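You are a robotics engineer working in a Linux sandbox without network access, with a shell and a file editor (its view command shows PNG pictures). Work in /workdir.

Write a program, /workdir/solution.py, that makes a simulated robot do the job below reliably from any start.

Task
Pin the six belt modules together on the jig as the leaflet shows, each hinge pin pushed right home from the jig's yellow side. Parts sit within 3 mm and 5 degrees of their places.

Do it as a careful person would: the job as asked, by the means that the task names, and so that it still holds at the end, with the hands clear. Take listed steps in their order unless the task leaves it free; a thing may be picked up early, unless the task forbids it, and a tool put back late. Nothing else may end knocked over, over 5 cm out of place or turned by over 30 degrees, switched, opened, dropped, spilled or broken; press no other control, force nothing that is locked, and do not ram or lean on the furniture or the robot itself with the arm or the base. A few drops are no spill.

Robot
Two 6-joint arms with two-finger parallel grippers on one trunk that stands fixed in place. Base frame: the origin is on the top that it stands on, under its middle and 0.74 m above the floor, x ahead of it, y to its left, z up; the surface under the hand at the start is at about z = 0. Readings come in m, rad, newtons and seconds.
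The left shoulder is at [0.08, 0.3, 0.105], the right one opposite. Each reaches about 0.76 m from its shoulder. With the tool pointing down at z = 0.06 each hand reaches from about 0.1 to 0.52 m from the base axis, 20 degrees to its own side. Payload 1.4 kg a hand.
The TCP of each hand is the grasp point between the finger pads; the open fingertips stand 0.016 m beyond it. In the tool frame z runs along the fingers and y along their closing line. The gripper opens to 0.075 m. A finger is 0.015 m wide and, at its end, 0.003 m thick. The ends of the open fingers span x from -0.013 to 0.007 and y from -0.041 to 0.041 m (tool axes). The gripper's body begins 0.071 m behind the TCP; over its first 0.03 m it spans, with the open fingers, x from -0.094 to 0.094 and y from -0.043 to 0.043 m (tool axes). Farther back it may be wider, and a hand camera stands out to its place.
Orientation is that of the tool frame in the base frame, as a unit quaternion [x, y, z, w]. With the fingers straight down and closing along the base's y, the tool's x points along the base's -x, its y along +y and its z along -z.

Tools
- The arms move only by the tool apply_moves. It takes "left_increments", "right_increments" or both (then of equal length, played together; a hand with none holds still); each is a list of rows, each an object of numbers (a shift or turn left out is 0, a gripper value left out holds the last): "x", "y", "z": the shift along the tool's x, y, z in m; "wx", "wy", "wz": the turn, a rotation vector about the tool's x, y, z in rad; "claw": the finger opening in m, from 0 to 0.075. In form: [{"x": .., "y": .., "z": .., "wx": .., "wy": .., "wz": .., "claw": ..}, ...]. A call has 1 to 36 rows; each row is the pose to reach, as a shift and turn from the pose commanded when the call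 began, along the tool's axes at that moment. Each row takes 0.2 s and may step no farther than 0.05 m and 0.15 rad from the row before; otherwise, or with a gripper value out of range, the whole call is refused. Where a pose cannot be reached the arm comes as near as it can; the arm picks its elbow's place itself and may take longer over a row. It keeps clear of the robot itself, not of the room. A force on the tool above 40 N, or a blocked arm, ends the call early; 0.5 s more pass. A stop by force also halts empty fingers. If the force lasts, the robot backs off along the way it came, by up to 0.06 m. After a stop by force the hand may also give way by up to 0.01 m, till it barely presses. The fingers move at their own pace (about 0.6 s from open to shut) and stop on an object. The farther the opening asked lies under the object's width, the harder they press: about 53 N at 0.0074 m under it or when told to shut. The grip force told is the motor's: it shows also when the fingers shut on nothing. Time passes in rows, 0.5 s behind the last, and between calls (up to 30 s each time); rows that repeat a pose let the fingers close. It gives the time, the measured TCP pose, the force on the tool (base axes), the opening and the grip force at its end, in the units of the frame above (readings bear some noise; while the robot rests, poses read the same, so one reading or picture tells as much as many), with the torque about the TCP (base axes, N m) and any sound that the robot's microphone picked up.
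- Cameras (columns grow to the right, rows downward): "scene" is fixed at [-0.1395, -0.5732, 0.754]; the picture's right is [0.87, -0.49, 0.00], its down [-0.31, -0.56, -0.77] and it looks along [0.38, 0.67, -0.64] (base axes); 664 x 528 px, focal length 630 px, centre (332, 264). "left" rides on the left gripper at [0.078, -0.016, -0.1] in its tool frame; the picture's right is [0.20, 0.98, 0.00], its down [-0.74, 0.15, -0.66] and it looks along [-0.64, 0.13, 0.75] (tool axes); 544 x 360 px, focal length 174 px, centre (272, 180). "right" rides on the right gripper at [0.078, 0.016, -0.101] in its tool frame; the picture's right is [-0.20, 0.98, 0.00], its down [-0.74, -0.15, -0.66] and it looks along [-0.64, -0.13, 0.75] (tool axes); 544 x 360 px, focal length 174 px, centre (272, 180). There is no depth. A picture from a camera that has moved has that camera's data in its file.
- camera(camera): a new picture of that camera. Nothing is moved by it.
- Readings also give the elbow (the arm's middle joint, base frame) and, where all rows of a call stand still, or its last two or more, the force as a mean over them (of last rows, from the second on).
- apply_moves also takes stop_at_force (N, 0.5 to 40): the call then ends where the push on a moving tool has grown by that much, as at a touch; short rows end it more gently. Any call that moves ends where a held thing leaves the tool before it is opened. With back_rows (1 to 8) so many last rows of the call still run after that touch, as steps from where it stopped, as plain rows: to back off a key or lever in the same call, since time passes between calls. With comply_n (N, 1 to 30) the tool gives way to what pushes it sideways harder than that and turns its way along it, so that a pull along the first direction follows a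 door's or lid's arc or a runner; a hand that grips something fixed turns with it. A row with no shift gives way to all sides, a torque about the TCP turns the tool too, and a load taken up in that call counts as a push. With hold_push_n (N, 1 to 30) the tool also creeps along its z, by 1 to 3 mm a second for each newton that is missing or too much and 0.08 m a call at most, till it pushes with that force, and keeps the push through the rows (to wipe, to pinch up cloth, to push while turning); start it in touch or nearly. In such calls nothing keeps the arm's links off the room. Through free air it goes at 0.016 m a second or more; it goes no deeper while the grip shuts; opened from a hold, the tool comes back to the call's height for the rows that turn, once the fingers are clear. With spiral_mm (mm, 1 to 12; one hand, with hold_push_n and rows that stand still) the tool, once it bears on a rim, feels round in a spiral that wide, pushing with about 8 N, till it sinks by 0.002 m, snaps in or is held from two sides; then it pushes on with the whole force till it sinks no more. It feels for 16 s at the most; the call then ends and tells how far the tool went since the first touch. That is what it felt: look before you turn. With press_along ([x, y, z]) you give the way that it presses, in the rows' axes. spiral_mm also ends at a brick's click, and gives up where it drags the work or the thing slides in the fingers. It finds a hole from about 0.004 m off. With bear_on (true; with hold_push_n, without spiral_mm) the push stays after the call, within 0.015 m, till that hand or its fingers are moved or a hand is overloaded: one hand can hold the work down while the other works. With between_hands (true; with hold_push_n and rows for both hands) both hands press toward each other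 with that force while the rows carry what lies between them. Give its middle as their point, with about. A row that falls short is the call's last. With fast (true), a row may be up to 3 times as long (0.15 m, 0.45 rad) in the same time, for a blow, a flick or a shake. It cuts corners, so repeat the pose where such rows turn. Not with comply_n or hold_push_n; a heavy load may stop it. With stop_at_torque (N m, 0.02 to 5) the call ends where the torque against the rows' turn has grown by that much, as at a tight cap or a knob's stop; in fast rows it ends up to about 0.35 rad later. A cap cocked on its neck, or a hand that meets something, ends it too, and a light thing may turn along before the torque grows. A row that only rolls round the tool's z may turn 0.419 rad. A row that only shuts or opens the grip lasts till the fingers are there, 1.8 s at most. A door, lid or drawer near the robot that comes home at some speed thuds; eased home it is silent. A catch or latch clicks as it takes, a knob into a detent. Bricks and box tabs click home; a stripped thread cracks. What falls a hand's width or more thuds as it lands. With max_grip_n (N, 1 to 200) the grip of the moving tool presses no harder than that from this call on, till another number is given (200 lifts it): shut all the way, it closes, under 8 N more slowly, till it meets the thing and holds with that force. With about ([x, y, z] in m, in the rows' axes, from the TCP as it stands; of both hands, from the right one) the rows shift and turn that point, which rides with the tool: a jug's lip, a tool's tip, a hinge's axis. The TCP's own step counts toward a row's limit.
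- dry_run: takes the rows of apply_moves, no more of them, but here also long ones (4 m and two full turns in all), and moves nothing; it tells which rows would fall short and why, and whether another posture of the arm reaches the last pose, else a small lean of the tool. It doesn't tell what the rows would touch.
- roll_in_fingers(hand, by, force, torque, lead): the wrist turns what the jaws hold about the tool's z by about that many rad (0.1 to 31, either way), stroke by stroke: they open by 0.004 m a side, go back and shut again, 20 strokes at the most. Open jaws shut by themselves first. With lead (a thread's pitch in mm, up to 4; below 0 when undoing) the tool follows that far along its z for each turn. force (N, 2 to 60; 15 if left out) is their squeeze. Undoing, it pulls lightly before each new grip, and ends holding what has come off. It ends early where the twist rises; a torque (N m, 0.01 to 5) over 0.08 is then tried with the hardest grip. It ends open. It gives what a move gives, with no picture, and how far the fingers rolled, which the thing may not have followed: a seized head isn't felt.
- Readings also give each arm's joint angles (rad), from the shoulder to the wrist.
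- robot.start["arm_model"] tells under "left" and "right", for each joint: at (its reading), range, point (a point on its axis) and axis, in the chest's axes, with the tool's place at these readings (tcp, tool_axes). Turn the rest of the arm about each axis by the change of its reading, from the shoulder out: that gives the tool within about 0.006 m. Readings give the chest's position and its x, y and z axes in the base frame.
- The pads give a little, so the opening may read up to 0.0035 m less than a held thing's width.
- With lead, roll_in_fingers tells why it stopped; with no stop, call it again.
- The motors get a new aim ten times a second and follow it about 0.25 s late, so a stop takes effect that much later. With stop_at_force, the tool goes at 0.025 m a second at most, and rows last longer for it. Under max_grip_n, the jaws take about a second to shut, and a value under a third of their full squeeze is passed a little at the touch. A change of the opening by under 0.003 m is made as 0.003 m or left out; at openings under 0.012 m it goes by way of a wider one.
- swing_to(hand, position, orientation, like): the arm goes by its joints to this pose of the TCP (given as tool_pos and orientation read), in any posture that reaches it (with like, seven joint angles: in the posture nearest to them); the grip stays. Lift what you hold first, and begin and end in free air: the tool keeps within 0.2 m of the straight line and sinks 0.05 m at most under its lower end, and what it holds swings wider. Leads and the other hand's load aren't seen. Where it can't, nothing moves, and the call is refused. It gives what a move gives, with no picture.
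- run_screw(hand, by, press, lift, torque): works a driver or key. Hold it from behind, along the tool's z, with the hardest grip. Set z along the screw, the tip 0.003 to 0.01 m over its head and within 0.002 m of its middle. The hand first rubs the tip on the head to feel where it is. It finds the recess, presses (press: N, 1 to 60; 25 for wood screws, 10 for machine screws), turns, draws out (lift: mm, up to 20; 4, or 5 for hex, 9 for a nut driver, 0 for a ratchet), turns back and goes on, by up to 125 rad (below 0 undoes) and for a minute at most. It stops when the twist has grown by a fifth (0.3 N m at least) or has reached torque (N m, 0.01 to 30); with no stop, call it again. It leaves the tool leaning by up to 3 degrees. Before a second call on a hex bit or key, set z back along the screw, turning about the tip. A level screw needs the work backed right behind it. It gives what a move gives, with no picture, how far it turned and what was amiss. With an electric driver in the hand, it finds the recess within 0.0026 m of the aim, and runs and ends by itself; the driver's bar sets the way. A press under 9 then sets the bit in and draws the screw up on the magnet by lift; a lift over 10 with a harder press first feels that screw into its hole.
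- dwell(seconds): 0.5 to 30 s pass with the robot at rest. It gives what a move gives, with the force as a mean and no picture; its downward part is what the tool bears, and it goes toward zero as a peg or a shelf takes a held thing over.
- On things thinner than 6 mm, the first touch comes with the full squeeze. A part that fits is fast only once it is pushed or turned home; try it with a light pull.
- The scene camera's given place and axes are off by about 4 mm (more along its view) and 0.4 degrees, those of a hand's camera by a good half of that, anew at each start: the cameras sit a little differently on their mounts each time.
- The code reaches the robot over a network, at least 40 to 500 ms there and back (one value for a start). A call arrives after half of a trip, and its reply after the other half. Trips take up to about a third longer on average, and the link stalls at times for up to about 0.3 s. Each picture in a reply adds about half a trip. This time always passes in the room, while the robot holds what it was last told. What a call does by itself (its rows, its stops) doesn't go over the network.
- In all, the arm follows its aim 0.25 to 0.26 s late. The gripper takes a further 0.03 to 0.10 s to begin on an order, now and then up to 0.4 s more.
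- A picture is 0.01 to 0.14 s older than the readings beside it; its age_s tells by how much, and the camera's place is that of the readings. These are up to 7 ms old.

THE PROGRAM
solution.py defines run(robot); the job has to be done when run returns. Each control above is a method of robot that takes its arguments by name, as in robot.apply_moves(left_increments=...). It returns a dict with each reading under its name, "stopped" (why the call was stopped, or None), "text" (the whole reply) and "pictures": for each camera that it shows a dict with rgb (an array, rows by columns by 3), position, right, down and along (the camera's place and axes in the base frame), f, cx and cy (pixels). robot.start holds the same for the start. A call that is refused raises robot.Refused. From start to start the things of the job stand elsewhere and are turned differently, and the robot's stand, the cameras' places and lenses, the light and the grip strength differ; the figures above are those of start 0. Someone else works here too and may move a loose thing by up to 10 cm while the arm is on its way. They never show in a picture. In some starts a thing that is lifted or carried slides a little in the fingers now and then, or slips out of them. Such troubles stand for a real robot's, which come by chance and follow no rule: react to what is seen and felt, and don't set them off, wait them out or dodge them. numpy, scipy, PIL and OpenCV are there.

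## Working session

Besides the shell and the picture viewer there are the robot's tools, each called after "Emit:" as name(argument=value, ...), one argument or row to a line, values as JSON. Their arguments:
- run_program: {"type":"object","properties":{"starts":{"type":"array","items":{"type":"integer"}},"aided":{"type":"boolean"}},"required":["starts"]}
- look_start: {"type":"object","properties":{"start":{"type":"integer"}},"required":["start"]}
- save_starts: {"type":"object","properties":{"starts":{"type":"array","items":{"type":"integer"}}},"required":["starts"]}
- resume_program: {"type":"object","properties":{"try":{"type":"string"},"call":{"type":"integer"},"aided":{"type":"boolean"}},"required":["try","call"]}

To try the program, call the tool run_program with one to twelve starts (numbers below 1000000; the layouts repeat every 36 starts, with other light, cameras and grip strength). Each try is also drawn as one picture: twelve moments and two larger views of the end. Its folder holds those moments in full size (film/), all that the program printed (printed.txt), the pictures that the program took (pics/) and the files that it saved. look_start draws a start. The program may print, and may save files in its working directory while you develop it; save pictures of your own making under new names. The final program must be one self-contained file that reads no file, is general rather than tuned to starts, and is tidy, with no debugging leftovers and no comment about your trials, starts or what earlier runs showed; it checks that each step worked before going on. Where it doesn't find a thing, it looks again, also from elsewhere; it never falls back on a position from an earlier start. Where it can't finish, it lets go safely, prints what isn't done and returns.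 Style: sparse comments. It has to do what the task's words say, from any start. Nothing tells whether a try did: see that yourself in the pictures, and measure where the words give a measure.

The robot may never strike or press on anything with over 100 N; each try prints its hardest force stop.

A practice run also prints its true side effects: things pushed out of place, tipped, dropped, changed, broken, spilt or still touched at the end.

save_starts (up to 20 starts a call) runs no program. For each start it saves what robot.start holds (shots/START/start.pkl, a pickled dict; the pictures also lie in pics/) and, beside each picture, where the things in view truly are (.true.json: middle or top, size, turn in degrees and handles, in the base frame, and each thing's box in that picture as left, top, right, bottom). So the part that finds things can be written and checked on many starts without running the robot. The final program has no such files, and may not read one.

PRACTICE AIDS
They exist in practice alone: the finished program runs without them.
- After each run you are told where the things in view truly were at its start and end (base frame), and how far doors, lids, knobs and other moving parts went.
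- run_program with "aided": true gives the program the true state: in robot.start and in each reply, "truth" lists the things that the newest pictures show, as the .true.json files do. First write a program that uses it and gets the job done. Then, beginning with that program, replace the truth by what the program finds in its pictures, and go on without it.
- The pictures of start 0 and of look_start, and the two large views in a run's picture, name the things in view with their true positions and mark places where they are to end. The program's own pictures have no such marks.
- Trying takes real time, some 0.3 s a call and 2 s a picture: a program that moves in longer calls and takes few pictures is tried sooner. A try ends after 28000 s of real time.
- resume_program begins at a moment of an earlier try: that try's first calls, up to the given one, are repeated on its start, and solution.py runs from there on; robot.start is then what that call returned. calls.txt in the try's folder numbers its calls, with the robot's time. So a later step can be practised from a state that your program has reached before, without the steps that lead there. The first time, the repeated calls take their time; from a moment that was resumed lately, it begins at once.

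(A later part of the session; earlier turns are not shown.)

```bash
cd /workdir && cat src/d_belief.py src/f_motion.py
```

```text
# ---------------------------------------------------------------- what is believed to be where

class Unknown:
    """Six numbers of the belief."""

    def __init__(self, world, value, sigma):
        self.world, self.value = world, value
        self.slot = slice(len(world.cov), len(world.cov) + 6)
        world.cov = np.pad(world.cov, (0, 6))
        world.unknowns.append(self)
        self.forget(sigma)

    def forget(self, sigma):
        self.fade(0.0, sigma)

    def fade(self, kept, sigma):
        cov = self.world.cov
        cov[self.slot] *= kept
        cov[:, self.slot] *= kept
        self.doubt(np.sqrt(1 - kept ** 2) * np.asarray(sigma))

    def doubt(self, sigma):
        self.world.cov[self.slot, self.slot] += np.diag(np.square(sigma))

    def shift(self, step):
        self.value = self.value + step


class Body(Unknown):
    """A pose on a parent (a body, an arm, or None for the table), uncertain in its own axes."""

    def __init__(self, world, kind, T, sigma, parent=None):
        super().__init__(world, T, sigma)
        self.kind, self.parent, self.present = kind, parent, kind is not None

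    @property
    def shape(self):
        return SHAPES[self.kind]

    @property
    def pose(self):
        return self.value if self.parent is None else self.parent.pose @ self.value

    @property
    def place(self):
        return self.pose[:3, 3]

    def put(self, T, sigma, parent=None):
        self.value, self.parent, self.present = T, parent, True
        self.forget(sigma)

    def rock(self, pivot, sigma):
        """Doubts the turn about a point of its own."""
        A = twist_at(pivot)[:, 3:] * sigma
        self.world.cov[self.slot, self.slot] += A @ A.T

    def shift(self, step):
        self.value = self.value @ pose(step[:3], rot(step[3:]))

    def sway(self):
        """How the body moves, as a twist about the base origin, with each number of the belief."""
        H = np.zeros((6, len(self.world.cov))) if self.parent is None else self.parent.sway()
        H[:, self.slot] += twist_at(self.place) @ np.kron(np.eye(2), self.pose[:3, :3])
        return H


def twist_at(point):
    A = np.eye(6)
    A[:3, 3:] = skew(point)
    return A


def spread(along, up, tilt, yaw):
    return np.array([along, along, up, tilt, tilt, yaw])


class World:
    def __init__(self):
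        self.cov, self.unknowns, self.arms = np.zeros((0, 0)), [], []

    @property
    def bodies(self):
        return [u for u in self.unknowns if isinstance(u, Body) and u.present]

    def shift(self, step):
        for unknown in self.unknowns:
            if step[unknown.slot].any():
                unknown.shift(step[unknown.slot])

    def save(self):
        return self.cov.copy(), [dict(vars(u)) for u in self.unknowns]

    def restore(self, saved):
        self.cov = saved[0].copy()
        for unknown, state in zip(self.unknowns, saved[1]):
            vars(unknown).update(state)


def cast(bodies, origin, rays):
    """For unit rays: the distance to what is hit first, its colour and its number in bodies (-1: none)."""
    with np.errstate(divide="ignore"):
        depth = np.where(rays[:, 2] < 0, (-MM - origin[2]) / rays[:, 2], 9.0)
    colour, owner = np.where(rays[:, 2] < 0, TABLE, OTHER), np.full(len(rays), -1)
    for number, body in enumerate(bodies):
        T = inv(body.pose)
        start, local = carry(T, origin), rays @ T[:3, :3].T
        for solid in body.shape.solids:
            toward = solid.centre - start
            near = np.flatnonzero((local @ toward) ** 2 > toward @ toward - solid.radius ** 2)
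            if len(near):
                entry = solid.entry(start, local[near])
                first = entry < depth[near]
                depth[near[first]], colour[near[first]], owner[near[first]] = entry[first], solid.colour, number
    return depth, colour, owner


# ---------------------------------------------------------------- the arms

def beads(*strings):
    """Balls (x, y, z, radius) from rows (first, last, count) in mm."""
    return np.vstack([np.linspace(*string) for string in strings]) * MM


def skin(shape, spacing):
    """Points on the edges of a shape's solids."""
    points = np.vstack([np.linspace(a, b, int(norm(b - a) / spacing) + 2)
                        for solid in shape for a, b, _, _ in Solid(solid.corners / MM, OTHER).edges])
    return points[np.unique((points / (.4 * spacing)).round(), axis=0, return_index=True)[1]]


# Balls that fill the trunk and the links, each in its own frame; the gripper's are in the tool's.
TORSO = beads([(0, 0, 10, 58), (0, 0, 20, 58), 2], [(0, 0, 60, 40), (-8, 0, 90, 40), 2],
              [(-14, 0, 110, 28), (-155, 0, 560, 28), 14])
POST = [beads([(0, 0, 20, 39), (0, 0, 62, 39), 3], [(20, -14, 105, 38), (20, 14, 105, 38), 2]),
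        beads([(0, 0, 40, 34), (0, 0, 240, 34), 8])]
LINKS = [beads([(0, 0, 0, 50), (-50, 0, 40, 50), 3], [(-60, 0, 75, 33), (-60, 0, 215, 33), 6]),
         beads([(0, -10, 0, 36), (0, 10, 0, 36), 2], [(-25, 0, 40, 35), (-55, 0, 74, 35), 2]),
         beads([(0, 0, 0, 35), (0, 0, 50, 35), 3]),
         beads(*([(x, -38, -76, 19), (x, 38, -76, 19), 5] for x in (-78, -55, -30, -7)),
               [(-10, 0, -115, 12), (60, -16, -120, 12), 5], [(87, -16, -111, 23), (87, -16, -111, 23), 1])]
# The robot itself keeps these shells of the same links and of a finger off the rounded boxes (centre, half size, radius)
# of each arm's foot, turret and upper arm, of the trunk and of its mast.
SHELLS = [beads([(-58, 0, 76, 39), (-58, 0, 216, 32), 6]),
          beads([(-2, -10, 7, 43), (6, 10, 0, 42), 2], [(-24, 0, 42, 36), (-70, 0, 77, 33), 3]),
          beads([(0, 0, -10, 32), (1, -1, 60, 31), 3]),
          beads([(-71, -20, -83, 28), (-76, 23, -72, 21), 4], [(-41, -27, -81, 18), (-43, 27, -77, 17), 4],
                [(-6, -20, -78, 21), (-9, 32, -80, 16), 5], [(-9, 5, -115, 9), (65, -18, -125, 9), 6],
                [(81, -19, -110, 19), (98, -15, -109, 6), 2])]
FINGER_SHELL = beads([(2, 1, 9, 9), (0, 9, -15, 7), 4], [(-8, -1, 11, 6), (-36, 9, -30, 10), 5],
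                     [(2, 1, -5, 9), (0, 23, -63, 9), 4], [(-20, 8, -31, 10), (-79, 13, -63, 20), 5])
FOOT, TURRET, UPPER_ARM, TRUNK, MAST = (np.array(boxes) * MM for boxes in (
    [(0, 0, 32, 33, 99, 32, 5)], [(10, 0, 84, 1, 29, 4, 28), (21, 0, 104, 8, 2, 4, 36)],
    [(0, 0, 22, 7, 6, 21, 35), (-1, 0, 160, 5, 6, 90, 27)], [(-5, 0, 17, 17, 11, 17, 36), (-1, 0, 65, 8, 6, 20, 21)],
    [(-2, 0, 239, 8, 3, 241, 13)]))
FIXED = [(pose(BASES[0]), FOOT), (pose(BASES[1]), FOOT), (pose(), TRUNK), (pose([-.008, 0, .11], rot(-.335 * Y)), MAST)]
FINGER_SKIN = skin(SHAPES["finger+"].blocks, 5 * MM)
LOAD_SKIN = {kind: skin(SHAPES[kind].blocks, 12 * MM) for kind in (WHITE, BLUE, ORANGE)}
MOUNT = pose([.078, -.016, -.101], Rotation.from_matrix(
    [[.2035, -.7386, -.6427], [.9791, .1535, .1337], [0, -.6564, .7544]]).as_matrix())

OPEN = 0.075
BRISK = 0.19                                                    # m / s
STIFFNESS = np.array([80, 80, 80, 10, 10, 10])                  # N m / rad
FRICTION = np.array([.003, .0055, .005, .004, .003, .004])       # rad by which a moving joint trails
BIAS = np.array([.02, .02, .02, .04, .04, .04])                 # how far the joints truly stand from their readings
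PLAY = np.array([.003, .004, .004, .006, .006, .006])           # the part of that which changes with posture
SHIVER = np.outer(np.linspace(.023, .005, 11) * (-1) ** np.arange(11), [.6, 1, -1, 1, .8, .8])


class Trouble(Exception):
    """A step did not work out."""


class NoWay(Trouble):
    """No hand can take a step at all."""


class Arm:
    def __init__(self, world, robot, hand):
        self.world, self.robot, self.hand, self.side = world, robot, hand, SIDE[hand]
        self.bias, self.play = Unknown(world, np.zeros(6), BIAS), Unknown(world, np.zeros(6), PLAY)
        mount = np.diag([1, self.side, 1, 1]) @ MOUNT @ np.diag([self.side, 1, 1, 1])
        self.camera = Body(world, None, mount, spread(2 * MM, 2 * MM, .003, .003), self)
        self.fingers = [Body(world, kind, pose(), np.zeros(6), self) for kind in ("finger+", "finger-")]
        self.gripper = self.fingers + [Body(world, "palm", pose(), np.zeros(6), self)]
        self.read, self.cached = np.zeros(6), (None, None)
        self.note(robot.start)
        self.command, self.lagging = tool_pose(hand, self.read), False
        world.arms.append(self)

    def note(self, reply):
        read = np.delete(np.array(reply[self.hand + "_joint angles"], float), 2)
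        miss = reply[self.hand + "_tool_pos"] - tool_pose(self.hand, read)[:3, 3]
        J = jacobian(self.hand, read)[:3]
        self.latest = read + J.T @ np.linalg.solve(J @ J.T + .002 * np.eye(3), miss), reply[self.hand + "_width"]
        self.assume(*self.latest)

    def assume(self, read, width):
        kept = np.exp(-norm(read - self.read))
        self.play.value = kept * self.play.value
        self.play.fade(kept, PLAY)
        self.read, self.width = read, width
        for finger, side in zip(self.fingers, (1, -1)):
            finger.value = pose(side * width / 2 * Y)

    @property
    def offset(self):
        return self.bias.value + self.play.value

    @property
    def q(self):
        return self.read + self.offset

    @property
    def other(self):
        return next(arm for arm in self.world.arms if arm is not self)

    @property
    def pose(self):
        key = self.q.tobytes()
        if key != self.cached[0]:
            self.cached = key, tool_pose(self.hand, self.q)
        return self.cached[1]

    @property
    def load(self):
        return next((b for b in self.world.bodies if b.parent is self and b not in self.gripper), None)

    def sway(self):
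        H = np.zeros((6, len(self.world.cov)))
        H[:, self.bias.slot] = H[:, self.play.slot] = twist_at(self.pose[:3, 3]) @ jacobian(self.hand, self.q)
        return H

    def balls(self, q, links=LINKS, first=2):
        frames = link_frames(self.hand, q)
        places = np.concatenate([carry(frames[..., k, :, :], balls[:, :3] * [1, self.side, 1])
                                 for k, balls in enumerate(links, first)], -2)
        radii = np.broadcast_to(np.vstack(links)[:, 3:], places.shape[:-1] + (1,))
        return np.concatenate([places, radii], -1)

    # -- room to move

    def room(self, qs, width, load=None, ignore=(), floor=0.0, alone=False):
        """Per posture, three clearances: of the bulky parts, of the fingers and the load (kind, pose), and from the robot."""
        balls = self.balls(qs)
        fine = [(FINGER_SKIN + width / 2 * Y) * [1, side, 1] for side in (1, -1)]
        held = carry(load[1], LOAD_SKIN[load[0]]) if load else np.zeros((0, 3))
        fine = carry(tool_pose(self.hand, qs), np.vstack([*fine, held]))
        things = [(b.shape, b.pose) for b in self.world.bodies if not isinstance(b.parent, Arm) and b not in ignore]
        bulky = (np.minimum(nearness(things, balls[..., :3], .08), self.world.inward(balls)) - balls[..., 3]).min(1)
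        slim = np.minimum(nearness(things, fine, .03), fine[..., 2] - floor).min(1)
        others = self.other.parked if alone else self.other.q
        return np.array([bulky, slim, np.min([self.berth(qs - self.offset, width, others - self.other.offset),
                                              self.berth(qs, width, others, held[::4]) + 4 * MM], 0)])

    def berth(self, qs, width, others, held=np.zeros((0, 3))):
        """How far the robot's own check is from stopping the arm, with the other arm in this posture."""
        fingers = [(FINGER_SHELL + [0, width / 2, 0, 0]) * [1, side, 1, 1] for side in (1, -1)]
        hand = np.vstack([SHELLS[3], *fingers, np.insert(held * [1, self.side, 1], 3, 4 * MM, 1)])
        balls, own, far = self.balls(qs, [*SHELLS[:3], hand]), link_frames(self.hand, qs), link_frames(self.other.hand, others)
        gaps = [clearance(balls, T, boxes) for T, boxes in FIXED + [(own[:, 0], TURRET), (far[0], TURRET), (far[1], UPPER_ARM)]]
        gaps.append(clearance(balls[:, len(SHELLS[0]) + len(SHELLS[1]):], own[:, 1], UPPER_ARM))
        return np.min(gaps + [apart(balls, self.other.balls(others)) - 10 * MM], 0)

    def indoors(self, q):
        balls = self.balls(q)
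        return (self.world.inward(balls) - balls[:, 3]).min() > .015

    @property
    def parked(self):
        """Turned as far away from the other arm as the room allows, and right round if the jig stands close by."""
        if self.world.jig.present and norm(self.world.jig.place - BASES[0] * [1, self.side, 1]) < .19:
            return lookout(-2.5, .8)
        return next(filter(self.indoors, PARKINGS), PARKINGS[-1])

    def park(self):
        if norm(self.q - self.parked) > .25:
            self.go(self.route(self.parked, self.width), BRISK)

    def route(self, goal, width, slopes=(.25, 0)):
        """Joint waypoints to the goal that keep clear of everything known; from a tight end, the room grows by a slope."""
        start, load = self.q, self.load and (self.load.kind, self.load.value)
        ends = np.array([start, goal])
        tight, places = self.room(ends, width, load, floor=.04) - MM, tool_pose(self.hand, ends)[:, :3, 3]

        def roomy(qs, slope):
            away = norm(tool_pose(self.hand, qs)[:, None, :3, 3] - places)
            wanted = np.minimum((tight + slope * away[:, None]).min(2), [.012, .018, .02])
            return (self.room(qs, width, load, floor=.04).T >= wanted).all()

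        scatter, rise = np.array([.5, .6, .5, .4, .2, .6]), [0, -.6, 0, 0, 0, 0]
        for slope in slopes:
            rng = np.random.default_rng(0)
            for size in np.r_[0, np.linspace(.05, 1, 300)][:150 if slope else None]:
                vias = [start + (goal - start) * share + size * (scatter * rng.normal(size=6) + rise)
                        for share in np.sort(rng.random(rng.integers(1, 3) * (size > 0)))]
                path = [start, *(np.clip(via, LOW + [.1, .1, .45, .1, .3, .1], HIGH - .1) for via in vias), goal]
                qs = np.vstack([np.linspace(a, b, int(abs(b - a).max() / .035) + 2) for a, b in zip(path, path[1:])])
                if roomy(qs[::5], slope) and roomy(qs, slope):
                    log('   route', self.hand, slope, round(size, 2))
                    return path[1:]
        raise Trouble(f"the {self.hand} arm finds no free way")

    # -- moving

    def nominal(self, qs):
        """The tool's poses as the robot reads them at these true joint postures."""
        return tool_pose(self.hand, np.clip(np.array(qs) - self.offset, LOW, HIGH))

    def rows(self, poses, claw):
        rows, last = [], np.zeros(3)
        for T in inv(self.command) @ poses:
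            turn = rotvec(T[:3, :3])
            last = min(turn, turn - 2 * np.pi * unit(turn), key=lambda vector: norm(vector - last))
            rows.append(dict(zip(("x", "y", "z", "wx", "wy", "wz"), map(float, np.r_[T[:3, 3], last]))))
        if claw is not None:
            rows[0]["claw"] = float(np.clip(claw, 0, OPEN))
        return {self.hand + "_increments": rows}

    def send(self, qs, claw=None):
        """Plays true joint postures, one a row."""
        poses = self.nominal(qs)
        while len(poses):
            turns = np.array([norm(gap(self.command, T)[3:]) for T in poses[1:36]])
            count = 1 + np.cumprod(turns < 2.6).sum()
            try:
                reply = self.robot.apply_moves(**self.rows(poses[:count], claw))
            except self.robot.Refused as why:
                raise Trouble(f"a move was refused: {why}") from why
            for arm in self.world.arms:
                arm.note(reply)
            self.command, poses = poses[count - 1], poses[count:]
            if reply["stopped"] or any("out of reach" in key for key in reply):
                self.command = tool_pose(self.hand, self.read)
                raise Trouble(f"the {self.hand} arm fell short: {reply['stopped'] or 'out of reach'}")

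    def paced(self, path, speed):
        """Rows along joint waypoints that begin at the commanded posture and ease in and out."""
        rows, start = [], self.aimed
        for a, b in zip([start, *path], path):
            poses = tool_pose(self.hand, np.linspace(a, b, 9))
            steps = np.array([gap(A, B) for A, B in zip(poses, poses[1:])])
            count = int(8 * max(norm(steps[:, :3]).max() / (.2 * speed), norm(steps[:, 3:]).max() / .1)) + 1
            if count > 3:
                shares = np.cumsum(np.r_[.3, .6, np.ones(count - 1), .6, .3])
            else:
                shares = np.arange(1., count + 1)
            rows += [a + (b - a) * share / shares[-1] for share in shares]
        return rows

    def go(self, path, speed=.15, claw=None, settle=False):
        """Follows joint waypoints. To settle is to shake off the joints' friction at the end."""
        def allowed(qs):
            return self.berth(qs - self.offset, self.width, self.other.read) > 2 * MM

        rows, shivers = self.paced(path, speed), path[-1] + SHIVER
        ahead = rows + FRICTION * np.tanh(np.diff([self.q, *rows], axis=0) / .002)
        rows = list(np.where(allowed(ahead)[:, None], ahead, rows))
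        rows += [*shivers[allowed(shivers)], path[-1]] if settle else rows[-1:]
        self.send(rows, claw)
        lag, lagged = gap(self.command, tool_pose(self.hand, self.read)), self.lagging
        self.lagging = norm(lag[:3]) > .02 or norm(lag[3:]) > .08
        if self.lagging:
            self.command = nudged(self.command, lagged * lag)
            raise Trouble(f"the {self.hand} arm is held up")
        self.command = nudged(self.command, .35 * settle * lag)

    @property
    def aimed(self):
        return joints_for(self.hand, self.command) + self.offset

    def inch(self, T):
        """A short move in which each joint's command leads it by what friction was seen to take."""
        start, goal = self.aimed, self.posture(T)
        way = np.sign(goal - self.q)
        end = np.where(abs(goal - self.q) < .001, start, goal + way * np.clip((start - self.q) * way, .9 * FRICTION, 4 * FRICTION))
        self.send([end, end])

    def trim(self, T, tolerance, tries=4):
        """Corrects until the tool is near enough, and gives the miss that is left."""
        for _ in range(tries):
            if (abs(gap(self.pose, T)[:3]) > tolerance).any():
                self.inch(T)
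        return gap(self.pose, T)[:3]

    def grip(self, opening):
        rows = self.paced([self.q if opening else self.aimed], BRISK)
        self.send(rows + rows[-1:] * 3, opening)

    def press(self, T, force):
        """Leans on something at this pose: the joints are sent as far beyond it as the force will bend them."""
        q = self.posture(T)
        bend = jacobian(self.hand, q)[:3].T @ force / STIFFNESS
        rise = np.linspace(0, 1, int(norm(force) / 1.5) + 3)[1:]
        self.send([q + share * bend for share in (*rise, 1, *rise[::-1], 0)])
        self.play.doubt(PLAY)

    def posture(self, T):
        q = joints_for(self.hand, T)
        if slack(q - self.offset) < 0:
            raise Trouble(f"the {self.hand} arm cannot reach that far")
        return q

    def reaches(self, T):
        q = joints_for(self.hand, T)
        return slack(q - self.offset) > .05 and self.room(q[None], self.width).min() > .012

    def nearest(self, T):
        """The posture within the joints' limits that comes nearest to a pose; the tool leans if it has to."""
        low, high = LOW + self.offset + .01, HIGH + self.offset - .01
        return least_squares(lambda q: gap(tool_pose(self.hand, q), T) * np.repeat([100, 3], 3),
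                             np.clip(self.q, low + .001, high - .001), bounds=(low, high)).x

    def travel(self, T, claw=None):
        if claw is not None and claw < self.width - 5 * MM:
            self.grip(claw)
        self.go(self.route(self.posture(T), max(self.width, claw or 0)), claw=claw)

    def line(self, poses):
        """Poses on straight lines from the present one through the given ones."""
        for A, B in zip((self.pose, *poses), poses):
            count = int(norm(gap(A, B)[:3]) / .03) + 1
            yield from (nudged(A, gap(A, B) * (k + 1) / count) for k in range(count))

    def slide(self, *poses, speed=.06, settle=False):
        self.go([self.posture(T) for T in self.line(poses)], speed, settle=settle)

    def withdraw(self, *poses):
        self.go([self.nearest(T) for T in self.line(poses)], .06)


def nearness(things, points, far, table=True):
    """Distance of points from the table and from things (shape, pose), exact up to far."""
    distance = points[..., 2].copy() if table else np.full(points.shape[:-1], far)
    for shape, T in things:
        local = carry(inv(T), points)
        near = ((local > shape.corners.min(0) - far) & (local < shape.corners.max(0) + far)).all(-1)
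        if near.any():
            distance[near] = np.min([distance[near]] + [block.outside(local[near]) for block in shape.blocks], 0)
    return distance


def clearance(balls, T, boxes):
    """The least gap between balls and rounded boxes in a frame, per posture."""
    local = (balls[..., :3] - T[..., None, :3, 3]) @ T[..., :3, :3]
    return np.min([norm(np.maximum(abs(local - b[:3]) - b[3:6], 0)) - b[6] - balls[..., 3] for b in boxes], (0, 2))


def apart(a, b):
    """The least gap between moving balls and balls at rest, per posture."""
    square = dot(a[..., :3], a[..., :3])[..., None] + dot(b[:, :3], b[:, :3]) - 2 * a[..., :3] @ b[:, :3].T
    return (np.sqrt(np.maximum(square, 0)) - a[..., 3:] - b[:, 3]).min((1, 2))
```

```bash
cd /workdir && cat src/y_dev.py src/z_run.py build.sh; sed -n 1,70p src/a_head.py; ls tmp shots | head -120 | tr '\n' ' '
```

```text
# ---- development only
import pickle, time as _time
np.set_printoptions(precision=1, suppress=True, linewidth=220)
USUAL = {h + k for h in SIDE for k in ('_tool_pos', '_width', '_orientation', '_joint angles', '_finger_force', '_elbow', '_torque', '_wrist_force', '_mean force', " joints allow a turn about the tool's z of")} | {'head pan, tilt', 'chest position', 'chest axes', 'truth', 'text', 'pictures', 'stopped', 'arm_model', 'taken', 'clock'}
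class Recorder:
    def __init__(s, robot):
        s.robot, s.log, s.Refused = robot, [], robot.Refused
        s.start = robot.start; s.truth = robot.start.get('truth'); s.keep('start', {}, robot.start)
    def keep(s, name, k, r):
        r = dict(r)
        if r.get('truth'): s.truth = r['truth']
        if 'pictures' in r: r['pictures'] = {c: {**p, 'rgb': cv2.imencode('.png', p['rgb'])[1]} for c, p in r['pictures'].items()}
        s.log.append((name, k, r))
        if name != 'dry_run' and (r.get('stopped') or set(r) - USUAL): log('   !!', len(s.log) - 1 + s.offset, name, r.get('stopped'), {k: r[k] for k in set(r) - USUAL})
    def __getattr__(s, name):
        def call(**k):
            try: r = getattr(s.robot, name)(**k)
            except s.Refused as why:
                s.log.append(('refused ' + name, k, {'text': str(why)})); log('   !! refused', len(s.log) - 1 + s.offset, name, str(why)[:200]); raise
            s.keep(name, k, r); return r
        return call
    def dump(s): pickle.dump(s.log, open('log.pkl', 'wb')); open('log.txt', 'w').write('\n'.join(LOG) + '\n')

def state_of(sc):
    ids = {id(x): i for i, x in enumerate(sc.unknowns + sc.arms)}
    return dict(cov=sc.cov.astype(np.float64), u=[(u.value, getattr(u, 'present', None), ids.get(id(getattr(u, 'parent', None)))) for u in sc.unknowns],
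                arms=[(a.read, a.width, a.command, a.latest) for a in sc.arms], table={k: table_colour(v) for k, v in sc.samples.items()})
def set_state(sc, st):
    L = sc.unknowns + sc.arms; sc.cov = st['cov'].copy()
    for u, (v, p, par) in zip(sc.unknowns, st['u']):
        u.value = v
        if p is not None: u.present = p; u.parent = None if par is None else L[par]
    for a, s in zip(sc.arms, st['arms']): a.read, a.width, a.command, a.latest = s
    sc.samples = {k: [np.tile(v, (100, 100, 1))] * 4 for k, v in st['table'].items()}
_view = Scene.view
def _v(sc, arm=None):
    st = state_of(sc); v = _view(sc, arm)
    if hasattr(sc.robot, 'log') and isinstance(sc.robot, Recorder):
        sc.robot.log[-1][1]['state'] = st; v.n = len(sc.robot.log) - 1 + sc.robot.offset
    return v
Scene.view = _v
Recorder.offset = 0
_fit = Scene.fit
def _f(sc, view, body, *a, **k):
    ok = _fit(sc, view, body, *a, **k); f = Fit.last
    log(f'      [{getattr(view, "n", "")}] {body.kind} {"ok" if ok else "FAIL"} s{ok:.2f}', f.step[view.camera.parent.play.slot] * 1e3 if view.camera.parent and body.parent is None else '')
    return ok
Scene.fit = _f
_run = Fit.run
def _r(f, *a, **k):
    Fit.last = f; return _run(f, *a, **k)
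Fit.run = _r
LOG = []
def log(*a):
    LOG.append(' '.join(map(str, a)))
def checkpoint(job, name):
    r = job.scene.robot; n = len(r.log) - 1 + r.offset
    pickle.dump((n, state_of(job.scene)), open(f'ck_{n}.pkl', 'wb')); log('CHECKPOINT', name, n)
def resumed(robot, run, name):
    log = pickle.load(open(f'/workdir/runs/{run}/log.pkl', 'rb'))
    start = dict(log[0][2]); start['pictures'] = {c: {**p, 'rgb': cv2.imdecode(p['rgb'], 1)} for c, p in start['pictures'].items()}
    n, st = pickle.load(open(f'/workdir/runs/{run}/ck_{name}.pkl', 'rb'))[:2]
    class R:
        def __getattr__(s, k): return getattr(robot, k)
    r = R(); r.start = start
    rec = Recorder(r); rec.offset = n
    job = Job(rec); set_state(job.scene, st)
    return rec, job

DROP = None
_withdraw, _dropped, _rng = Arm.withdraw, set(), np.random.default_rng()
def _w(arm, *poses):
    load = arm.load
    if DROP and load and id(load) not in _dropped and arm.pose[2, 3] < .05:
        _dropped.add(id(load))
        if _rng.random() < DROP[load.kind]:
            rows = arm.paced([arm.nearest(T) for T in arm.line(poses)], .06); k = _rng.integers(2, len(rows) - 1)
            arm.send(rows[:k]); log('DROP', load.kind, load.place * 1e3)
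            try: arm.send(rows[k:], arm.width + 5 * MM)
            except Trouble: pass
            arm.send(rows[-1:] * 4, arm.width + 5 * MM); arm.grip(0.0)
            raise Trouble('dropped on purpose')
    return _withdraw(arm, *poses)
Arm.withdraw = _w
STEAL = 0
_seat = Job.seat_module
def _sm(job, arm, module, number, flip):
    if STEAL and not job.__dict__.get('stolen') and _rng.random() < STEAL + .1 * number:
        job.stolen = True
        job.set_down(arm, module, *job.planner.resting_place(module))
        module.put(seat(number), SEATED, job.jig); log('STOLEN', number); print('stolen', number)
        return
    _seat(job, arm, module, number, flip)
Job.seat_module = _sm
_survey = Scene.survey
def _s(sc, views):
    lost = sc.lost; _survey(sc, views)
    for b in lost:
        if b.present and b.kind in HANDLING and len(sc.robot.log) > 30 and sc.robot.truth:
            t = min(sc.robot.truth, key=lambda t: norm(np.array(t['centre'][:2]) - b.place[:2]))
            log('   FOUND', b.kind, b.place * 1e3, 'yaw %.0f pitch %.0f' % (np.degrees(np.arctan2(b.pose[1, 0], b.pose[0, 0])) - 90, np.degrees(np.arcsin(b.pose[2, 0]))), 'truth', t['name'], np.array(t['centre']) * 1e3, t['yaw'], t.get('foot_top_z'))
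Scene.survey = _s

RESUME = None
def run(robot):
    if RESUME: robot, job = resumed(robot, *RESUME)
    else: robot = Recorder(robot); job = Job(robot)
    try:
        if RESUME: job.start = lambda: None
        try:
            job.work()
        except Trouble as why:
            print("Stopped:", why)
        job.finish()
        print('troubles', sum(l.startswith('TROUBLE') for l in LOG), 'odd', sum('!!' in l for l in LOG), 'calls', len(robot.log))
    finally: robot.dump()
#!/bin/sh
cd /workdir; cat src/[a-x]_*.py src/y_dev.py src/z_run.py > solution.py; python -c "import ast;ast.parse(open('solution.py').read())"
python tmp/chk.py
import collections
import contextlib
import itertools

import cv2
import numpy as np
from scipy.optimize import least_squares
from scipy.spatial import ConvexHull
from scipy.spatial.transform import Rotation

X, Y, Z = np.eye(3)


# ---------------------------------------------------------------- poses

def rot(vector):
    return cv2.Rodrigues(np.asarray(vector, float))[0]


def rotvec(matrix):
    return Rotation.from_matrix(matrix).as_rotvec()


def pose(p=(0, 0, 0), R=np.eye(3)):
    T = np.eye(4)
    T[:3, :3], T[:3, 3] = R, p
    return T


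def turned(vector):
    return pose(R=rot(vector))


def degrees(first, last, step):
    return np.radians(np.arange(first, last + 1, step))


def inv(T):
    return pose(-T[:3, :3].T @ T[:3, 3], T[:3, :3].T)


def carry(T, points):
    points = np.asarray(points)
    return points @ T[..., :3, :3].swapaxes(-1, -2) + (T[..., None, :3, 3] if points.ndim > 1 else T[..., :3, 3])


def nudged(T, step):
    return pose(T[:3, 3] + step[:3], rot(step[3:]) @ T[:3, :3])


def gap(A, B):
    """The shift and turn, in base axes, that take pose A to pose B."""
    return np.r_[B[:3, 3] - A[:3, 3], rotvec(B[:3, :3] @ A[:3, :3].T)]


def skew(v):
    return np.array([[0, -v[2], v[1]], [v[2], 0, -v[0]], [-v[1], v[0], 0]])


def norm(v):
    return np.linalg.norm(v, axis=-1)


def unit(v):
    return v / np.maximum(norm(v), 1e-12)[..., None]


def dot(a, b):
    return (a * b).sum(-1)
shots: 0 1 10 11 12 13 14 15 16 17 18 19 2 20 21 22 23 24 25 26 27 28 29 3 30 31 32 33 34 35 4 5 6 7 8 9  tmp: G.npz S.npy a.png an1.py b.png b1.png bm.py bm2.py bm3.py bm_a.pkl bm_b.pkl bm_c.pkl c1.py c2.py c3.py c4.py c5.py c6.py c7.py c8.py cf.pkl chk.py ck.py cm.py cm12.pkl cm13.pkl cm2.py cm3.py cm4.py cm5.py cm_a.pkl cm_b.pkl cmp.pkl col.py cr.py d1.py d2.py d3.py dr.py dr2.py dr3.py dr4.py dry.pkl dry2.pkl e1.py e2.py e3.py e4.py ed.py f1.py f17.py fe.py fm.py fp.pkl fp.py fp2.py fp3.py g1.py gen.py j1.py j2.py jp.pkl jv.pkl keep.py kin.py last.py lay.py leaflets.png lf.py lib.py lug.py m.py m2.py models.py o1 o1.txt o2 o2.txt o3.txt oor.py p1.py 
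```

```bash
cd /workdir && sed -n 1,291p src/e_view.py | sed -n '60,291p'; cat tmp/lib.py tmp/p2.py
```

```text
        return unit(np.c_[(uv - self.centre) / self.focal, np.ones(len(uv))]) @ self.camera.pose[:3, :3].T

    def ground(self, uv, height):
        """Where a pixel's ray meets a level plane."""
        ray, origin = self.rays(np.array([uv]))[0], self.camera.place
        return origin + ray * (height - origin[2]) / min(ray[2], -.02)

    def inside(self, uv, border=0):
        return ((uv >= border) & (uv <= self.size - 1 - border)).all(-1)

    def at(self, image, uv, *layer):
        u, v = np.moveaxis(np.clip(uv + .5, 0, self.size - 1).astype(np.int32), -1, 0)
        return image[(*layer, v, u)]

    def soft(self, blur):
        if blur not in self.blurred:
            self.blurred[blur] = np.stack([cv2.GaussianBlur(m, (0, 0), blur) for m in self.maps]) if blur else self.maps
        return self.blurred[blur]

    def outline(self, body):
        mask = np.zeros(self.rgb.shape[:2], np.uint8)
        T = inv(self.camera.pose) @ body.pose
        for solid in body.shape.solids:
            seen = carry(T, solid.corners)
            if seen[:, 2].max() > .01:
                cv2.fillConvexPoly(mask, cv2.convexHull(self.pixels(seen).round().astype(np.int32)), 1)
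        return mask

    def unhidden(self):
        """Where no arm but the camera's own gripper may stand in the way."""
        mask = np.ones(self.rgb.shape[:2], np.uint8)
        balls = [TORSO] + [arm.balls(arm.q, POST + LINKS[:1 if arm is self.camera.parent else None], 0) for arm in self.world.arms]
        for *place, radius in np.vstack(balls):
            seen = carry(inv(self.camera.pose), place)
            if seen[2] > 1.2 * radius:
                rim = cv2.convexHull(self.pixels(seen + radius * BALL).round().astype(np.int32))
                cv2.fillConvexPoly(mask, rim, 0)
        return mask > 0

    def beyond_gripper(self, group=()):
        """The open part of the picture, less the own gripper and its load unless these are looked at."""
        arm, mask = self.camera.parent, self.open
        if arm is not None and not any(body.parent is arm for body in group):
            for body in self.world.bodies:
                if body.parent is arm:
                    mask = mask & (cv2.dilate(self.outline(body), np.ones((3, 3))) == 0)
        return mask

    def blobs(self, colour, height, least):
        """Patches of a colour as (place, area, share of table around), reckoned on a level plane."""
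        free = self.beyond_gripper()
        strong = self.maps[colour] > (.88 if colour == WHITE else .5)
        mask = cv2.morphologyEx((strong & free).astype(np.uint8), cv2.MORPH_CLOSE, np.ones((3, 3)))
        _, _, stats, middles = cv2.connectedComponentsWithStats(mask)
        found = []
        for pixels, uv in zip(stats[1:, 4], middles[1:]):
            if pixels >= 4:
                place, right, down = (self.ground(uv + step, height) for step in ([0, 0], [1, 0], [0, 1]))
                area = pixels * norm(np.cross(right - place, down - place))
                if area > least and -.1 < place[0] < .75 and abs(place[1]) < .9:
                    ring = self.project(place * [1, 1, 0] + .05 * RING)
                    ring = ring[self.inside(ring) & self.at(free, ring)]
                    found.append((place, area, self.at(self.maps[TABLE], ring).sum() / max(len(ring), 1)))
        return found


class Fit:
    """Brings the belief about a group of bodies into line with one picture."""

    def __init__(self, view, group):
        self.view, self.group, self.world = view, group, view.world
        self.others = [body for body in self.world.bodies if body not in group]
        self.open = view.beyond_gripper(group)
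        self.step = np.zeros(len(self.world.cov))
        self.rng = np.random.default_rng(0)

    def move(self, step):
        self.world.shift(step)
        self.step += step

    def patches(self, count):
        """Points on the group and just around it, with the colours that they should show."""
        view, origin = self.view, self.view.camera.place
        shape = np.max([view.outline(body) for body in self.group], 0)
        rim = int(np.clip(np.sqrt(shape.sum()) / 7, 2, 12))
        v, u = np.nonzero(cv2.dilate(shape, cv2.getStructuringElement(cv2.MORPH_ELLIPSE, (2 * rim + 1,) * 2)))
        rays = view.rays(np.c_[u, v][self.rng.permutation(len(u))[:count]])
        depth, colour, owner = cast(self.group, origin, rays)
        own = owner >= 0
        if own.sum() < 8:
            return None
        nearest = (rays @ rays[own].T).argmax(1)
        depth = np.where(own, depth, np.minimum(depth, depth[own][nearest]))
        behind, backdrop, _ = cast(self.others, origin, rays)
        keep = (behind > depth - MM) & (own | (backdrop != OTHER))
        if not keep.any():
            return None
        colour = np.where(own, colour, backdrop)[keep]
        kinds = colour + 8 * own[keep]
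        weight = np.bincount(kinds)[kinds] ** -.5
        return (origin + rays * depth[:, None])[keep], colour, weight / weight.sum(), own[keep]

    def agreement(self, uv, colour, weight, blur):
        seen = weight * (self.view.inside(uv) & self.view.at(self.open, uv))
        return dot(seen, self.view.at(self.view.soft(blur), uv, colour)) + .35 * (1 - seen.sum(-1))

    def search(self, tries):
        """Cross-entropy search on the colours, within the present doubt."""
        view = self.view
        H = self.group[0].sway() - view.camera.sway()
        values, vectors = np.linalg.eigh(H @ self.world.cov @ H.T)
        vectors, roots = vectors[:, values > 1e-12], np.sqrt(values[values > 1e-12])
        to_state = self.world.cov @ H.T @ vectors / roots
        where, scatter = np.zeros(len(roots)), 1.3 * np.eye(len(roots))
        for _ in range(3):
            found = self.patches(600)
            if found is None:
                return
            points, colour, weight, _ = found
            T, twists = inv(view.camera.pose), (vectors * roots).T
            flow = np.float32((twists[:, None, :3] + np.cross(twists[:, None, 3:], points)) @ T[:3, :3].T)
            seen, best = np.float32(carry(T, points)), np.zeros(len(roots))
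            for _ in range(4):
                steps = best + self.rng.normal(size=(tries, len(roots))) @ scatter.T
                steps[0] = best
                uv = view.pixels(seen + np.tensordot(np.float32(steps), flow, 1))
                reach = np.median(norm(uv - uv[0]))
                if reach < .8:
                    break
                score = self.agreement(uv, colour, weight, int(2 ** np.clip(np.log2(reach / 4) // 1, -1, 3)))
                elite = steps[np.argsort(.002 * dot(steps + where, steps + where) - score)[:tries // 14]]
                best = elite[:len(elite) // 2].mean(0)
                scatter = np.linalg.cholesky(.8 * np.atleast_2d(np.cov(elite.T)) + .2 * scatter @ scatter.T)
                tries = min(tries, 250)
            self.move(to_state @ best)
            where += best
            if reach < .8:
                return

    def edges(self):
        """Per body, the edge samples in sight and the colours on their two sides."""
        view, origin, found = self.view, self.view.camera.place, []
        for body in self.group:
            shape, T = body.shape, body.pose
            sight = shape.points - carry(inv(T), origin)
            a, b = dot(shape.faces_a, sight) < 0, dot(shape.faces_b, sight) < 0
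            ahead = (carry(T, shape.points) - origin) @ view.camera.pose[:3, 2] > .02
            index = np.flatnonzero(ahead & ((a != b) | (a & b & (dot(shape.faces_a, shape.faces_b) < .85))))
            uv = self.lay(body, index)[1]
            index = index[view.inside(uv, 4) & view.at(self.open, uv)]
            points, uv, normal, length = self.lay(body, index)
            rays = view.rays(np.vstack([uv, uv - 1.3 * normal, uv + 1.3 * normal]))
            depth, colour, owner = (x.reshape(3, -1) for x in cast(self.group + self.others, origin, rays))
            distance = norm(points - origin)
            crowded = ((owner[1:] >= len(self.group)) & (depth[1:] < distance - 3 * MM)).any(0)
            keep = (depth[0] > distance - .8 * MM) & ~crowded
            found.append((body, index[keep], colour[1:, keep], np.minimum(length[keep], 3)))
        return found

    def lay(self, body, index):
        shape, T = body.shape, body.pose
        points = carry(T, shape.points[index])
        uv = self.view.project(points)
        along = (self.view.project(points + 1e-4 * shape.tangents[index] @ T[:3, :3].T) - uv) / 1e-4
        return points, uv, unit(along)[:, ::-1] * [1, -1], norm(along) * shape.lengths[index]

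    def trace(self, uv, normal, colours, reach):
        """The likeliest edge on each normal, and the trust in it."""
        view, offsets = self.view, np.arange(-reach - 1, reach + 1.01, .5)
        line, profile = uv[:, None] + offsets[:, None] * normal[:, None], 0
        for side in (-.8, 0, .8):
            spots = np.float32(line + side * normal[:, None, ::-1] * [-1, 1])
            profile += cv2.remap(view.tones, spots[..., 0], spots[..., 1], cv2.INTER_LINEAR, borderMode=cv2.BORDER_REPLICATE) / 3
        slope, offsets = norm(profile[:, 3:] - profile[:, :-3]), offsets[1:-2] + .25
        before, here, after = slope[:, :-2], slope[:, 1:-1], slope[:, 2:]
        offsets = offsets[1:-1] + .25 * np.clip((before - after) / np.minimum(before - 2 * here + after, -1e-6), -1, 1)
        suits = 1
        for colour, side in zip(colours, (-1.6, 1.6)):
            spots = uv[:, None] + (offsets + side)[..., None] * normal[:, None]
            suits = suits * (.2 + .8 * view.at(view.maps, spots, colour[:, None]))
        trust = ((here >= before) & (here > after)) * ramp(here, .02, .08) * np.sqrt(suits)
        pick = np.arange(len(uv)), (trust * np.exp(-.5 * (offsets / (.6 * reach)) ** 2)).argmax(1)
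        return uv + offsets[pick][:, None] * normal, trust[pick]

    def refine(self, reaches):
        """Iterated Kalman update on the edges; gives the share of them that were found."""
        view, cov = self.view, self.world.cov
        for k, reach in enumerate(reaches):
            if k in (0, len(reaches) - 2):
                edges = [edge for edge in self.edges() if len(edge[1])]
            marks = []
            for body, index, colours, length in edges:
                _, uv, normal, _ = self.lay(body, index)
                target, trust = self.trace(uv, normal, colours, reach)
                border = np.where(colours[0] != colours[1], 1, .5 if reach < 3 else .1)
                marks.append((body, index, target, normal, trust, length * border))
            for _ in range(2):
                A, b, hits, total = np.zeros_like(cov), np.zeros(len(cov)), 0.0, 0.0
                T, own = view.camera.pose, view.camera.sway()
                for body, index, target, normal, trust, length in marks:
                    points = carry(body.pose, body.shape.points[index])
                    seen = carry(inv(T), points)
                    miss = dot(target - view.pixels(seen), normal)
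                    pull = np.c_[normal, -dot(normal, seen[:, :2]) / seen[:, 2]] * view.focal / seen[:, 2:] @ T[:3, :3].T
                    J, H = np.c_[pull, np.cross(points, pull)], body.sway() - own
                    weight = length * trust / (1 + (miss / (.33 * reach)) ** 2) / EDGE_NOISE ** 2
                    A += H.T @ (J.T * weight @ J) @ H
                    b += H.T @ (J.T @ (weight * miss))
                    hits += dot(length, np.minimum(2 * trust, 1) * (abs(miss) < .8))
                    total += length.sum()
                gain = np.linalg.solve(np.eye(len(cov)) + cov @ A, cov)
                self.move(gain @ (b + A @ self.step) - self.step)
        self.world.cov = (gain + gain.T) / 2
        return hits / max(total, 30)

    def colour_score(self):
        """How well the colours on the group and around it bear the belief out."""
        found = self.patches(1200)
        if found is None:
            return 0.0
        points, colour, weight, own = found
        uv, scores = self.view.project(points), []
        for part in (own, ~own):
            seen = weight * part * self.view.at(self.open, uv)
            scores.append((dot(seen, self.view.at(self.view.maps, uv, colour)) + 1e-4) / (seen.sum() + 2e-4))
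        return min(scores[0], np.mean(scores))

    def run(self, tries=250):
        """Fits, and gives a score from 0 to 1."""
        if tries:
            self.search(tries)
        return np.sqrt(self.refine((4, 3, 2, 1.5)) * self.colour_score())
import glob,pickle,time,sys,json,re
exec(compile(''.join(open(f).read() for f in sorted(glob.glob('/workdir/src/[a-x]_*.py'))),'/workdir/solution.py','exec'))
np.set_printoptions(precision=1,suppress=True,linewidth=220)
def unpack(r):
    if 'pictures' in r: r={**r,'pictures':{c:{**p,'rgb':cv2.imdecode(p['rgb'],1)} for c,p in r['pictures'].items()}}
    return r
class End(Exception): pass
class Replay:
    Refused=KeyError
    def __init__(s,run):
        s.log=pickle.load(open(f'/workdir/runs/{run}/log.pkl','rb')); s.start=unpack(s.log[0][2]); s.k=0
    def __getattr__(s,name):
        def call(**k):
            s.k+=1
            if s.k>=len(s.log) or s.log[s.k][0]!=name: raise End(f'{s.k} {name}')
            return unpack(s.log[s.k][2])
        return call
def overlay(view,bodies,sc=2,gam=.7):
    im=cv2.resize(((view.rgb[:,:,::-1]/255.)**gam*255).astype(np.uint8),None,fx=sc,fy=sc,interpolation=cv2.INTER_CUBIC)
    for b in bodies:
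        if b.kind=='leaflet':
            u=(view.project(carry(b.pose,[(0,y,0) for y in np.linspace(-.21,.21,80)]+[(.41*z,y,z) for y in(-.21,.21) for z in np.linspace(0,.26,30)]))+.5)*sc
        else:
            f=Fit(view,[b]); u=(f.lay(b,f.edges()[0][1])[1]+.5)*sc
        for p in u:
            if abs(p).max()<9000: cv2.circle(im,tuple(p.astype(int)),int(sc>=4),(255,0,255),-1)
    return im
def tile(ims,cols,size,out='/workdir/tmp/a.png'):
    R=[]
    for im in ims:
        k=min(size[0]/im.shape[1],size[1]/im.shape[0]); im=cv2.resize(im,None,fx=k,fy=k,interpolation=cv2.INTER_AREA if k<1 else cv2.INTER_LINEAR)[:size[1],:size[0]]
        R.append(cv2.copyMakeBorder(im,0,size[1]-im.shape[0],0,size[0]-im.shape[1],0))
    while len(R)%cols: R.append(R[0]*0)
    cv2.imwrite(out,np.vstack([np.hstack(R[k:k+cols]) for k in range(0,len(R),cols)]))
def truths(n):
    T={}
    for c in ['scene','left','right']:
        for x in json.load(open(f'/workdir/shots/{n%36}/pics/000_{c}.true.json'))['things']: T[(x['name'],tuple(x['centre']))]=x
    return list(T.values())
def yaw(T): return np.degrees(np.arctan2(T[1,0],T[0,0]))
exec(open('/workdir/tmp/ck.py').read())
import sys,time
run=sys.argv[1]
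_settle=settle
def settle(chains,patience=80):
    r=_settle(chains,patience)
    if r[1] and len(r[1][0])>1:
        for ways,way in zip(sum(r[1],[]),r[2]):
            arm=ways.scene.arms[way[0]]
            if not ways.stations: continue
            qs=np.array([joints_for(arm.hand,t[way[1:]]) for t,_ in ways.stations])
            print('   ',arm.hand,tuple(map(int,way)),round(ways.costs[way],2),'slack',np.round(slack(qs-arm.bias.value).min(),2),np.round(qs[-1]*100),'room',np.array([arm.room(q[None],w,alone=True,ignore=ways.scene.pins)[:,0] for q,(_,w) in zip(qs,ways.stations)]).min(0)*1e3)
    return r
for n in sys.argv[2:]:
    job=job_at(run,n); t=time.time()
    name,step,number=[s for s in job.todo() if s[1]][0]
    job.take=job.feed_pin=job.seat_module=job.push_pin=job.set_down=lambda *a: (_ for _ in ()).throw(End())
    try: step(number)
    except End: pass
    except Trouble as w: print('T',w)
    print(n,name,round(time.time()-t,1))
```

Emit:
save_starts(
  starts=[1057],
)

```text
shots/1057: start.pkl, pics/000_scene.true.json, pics/000_right.true.json, pics/000_left.true.json
```

```bash
cd /workdir && cat runs/051_start1057/pics/171_left.json | head -c 900; echo; sed -n 28,58p src/e_view.py; cat tmp/ck.py
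```

```text
{"position": [0.132, 0.2376, 0.1464], "right": [-0.211, 0.9746, -0.076], "down": [0.4733, 0.1699, 0.8643], "along": [0.8552, 0.1464, -0.4971], "f": 173.9, "cx": 272.0, "cy": 180.0, "age_s": 0.028}
    green = plain * ramp(a + b, .21, .11) * ramp(light, -1.2, -.7) * ramp(light, .65, .45)
    grey = plain - green
    white = grey * (.6 + .4 * ramp(light, -.9, .1)) * ramp(light, -1.5, -1.)
    return np.stack([green, white, blue, yellow, orange, grey * ramp(light, .1, -.4), grey + .4 * green, np.full_like(a, .5)])


class View:
    """A picture with the camera that took it and how the arms stood."""

    def __init__(self, world, camera, picture, table):
        self.world, self.camera, self.rgb = world, camera, picture["rgb"]
        self.focal, self.centre = picture["f"], np.array([picture["cx"], picture["cy"]]) - .5
        self.size = np.array(self.rgb.shape[1::-1])
        self.postures = [(arm.read, arm.width) for arm in world.arms]
        self.maps = colour_maps(self.rgb, table)
        root = np.sqrt(self.rgb.astype(np.float32) / 255)
        light = root @ np.float32([.3, .59, .11])
        self.tones = np.dstack([light, root[..., 0] - light, root[..., 2] - light])
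        self.blurred = {}
        self.open = self.unhidden()

    def recall(self):
        for arm, posture in zip(self.world.arms, self.postures):
            arm.assume(*posture)

    def pixels(self, seen):
        return seen[..., :2] / np.maximum(seen[..., 2:], .005) * self.focal + self.centre

    def project(self, points):
        return self.pixels(carry(inv(self.camera.pose), points))

"""offline job from a checkpoint, with a robot that accepts every dry run"""
exec(open('/workdir/tmp/lib.py').read())
exec(open('/workdir/src/y_dev.py').read().split('_view = Scene.view')[0])
log=print
def job_at(run,n):
    L=pickle.load(open(f'/workdir/runs/{run}/log.pkl','rb'))
    class R:
        Refused=KeyError; start=unpack(L[0][2])
        def dry_run(**k): return {'text':'ok'}
        def apply_moves(**k): raise End()
    job=Job(R); set_state(job.scene,pickle.load(open(f'/workdir/runs/{run}/ck_{n}.pkl','rb'))[1])
    def go(arm,path,*a,**k): arm.assume(path[-1]-(arm.q-arm.read),arm.width); arm.latest=arm.read,arm.width; arm.command=tool_pose(arm.hand,arm.read)
    Arm.go=go
    return job
```

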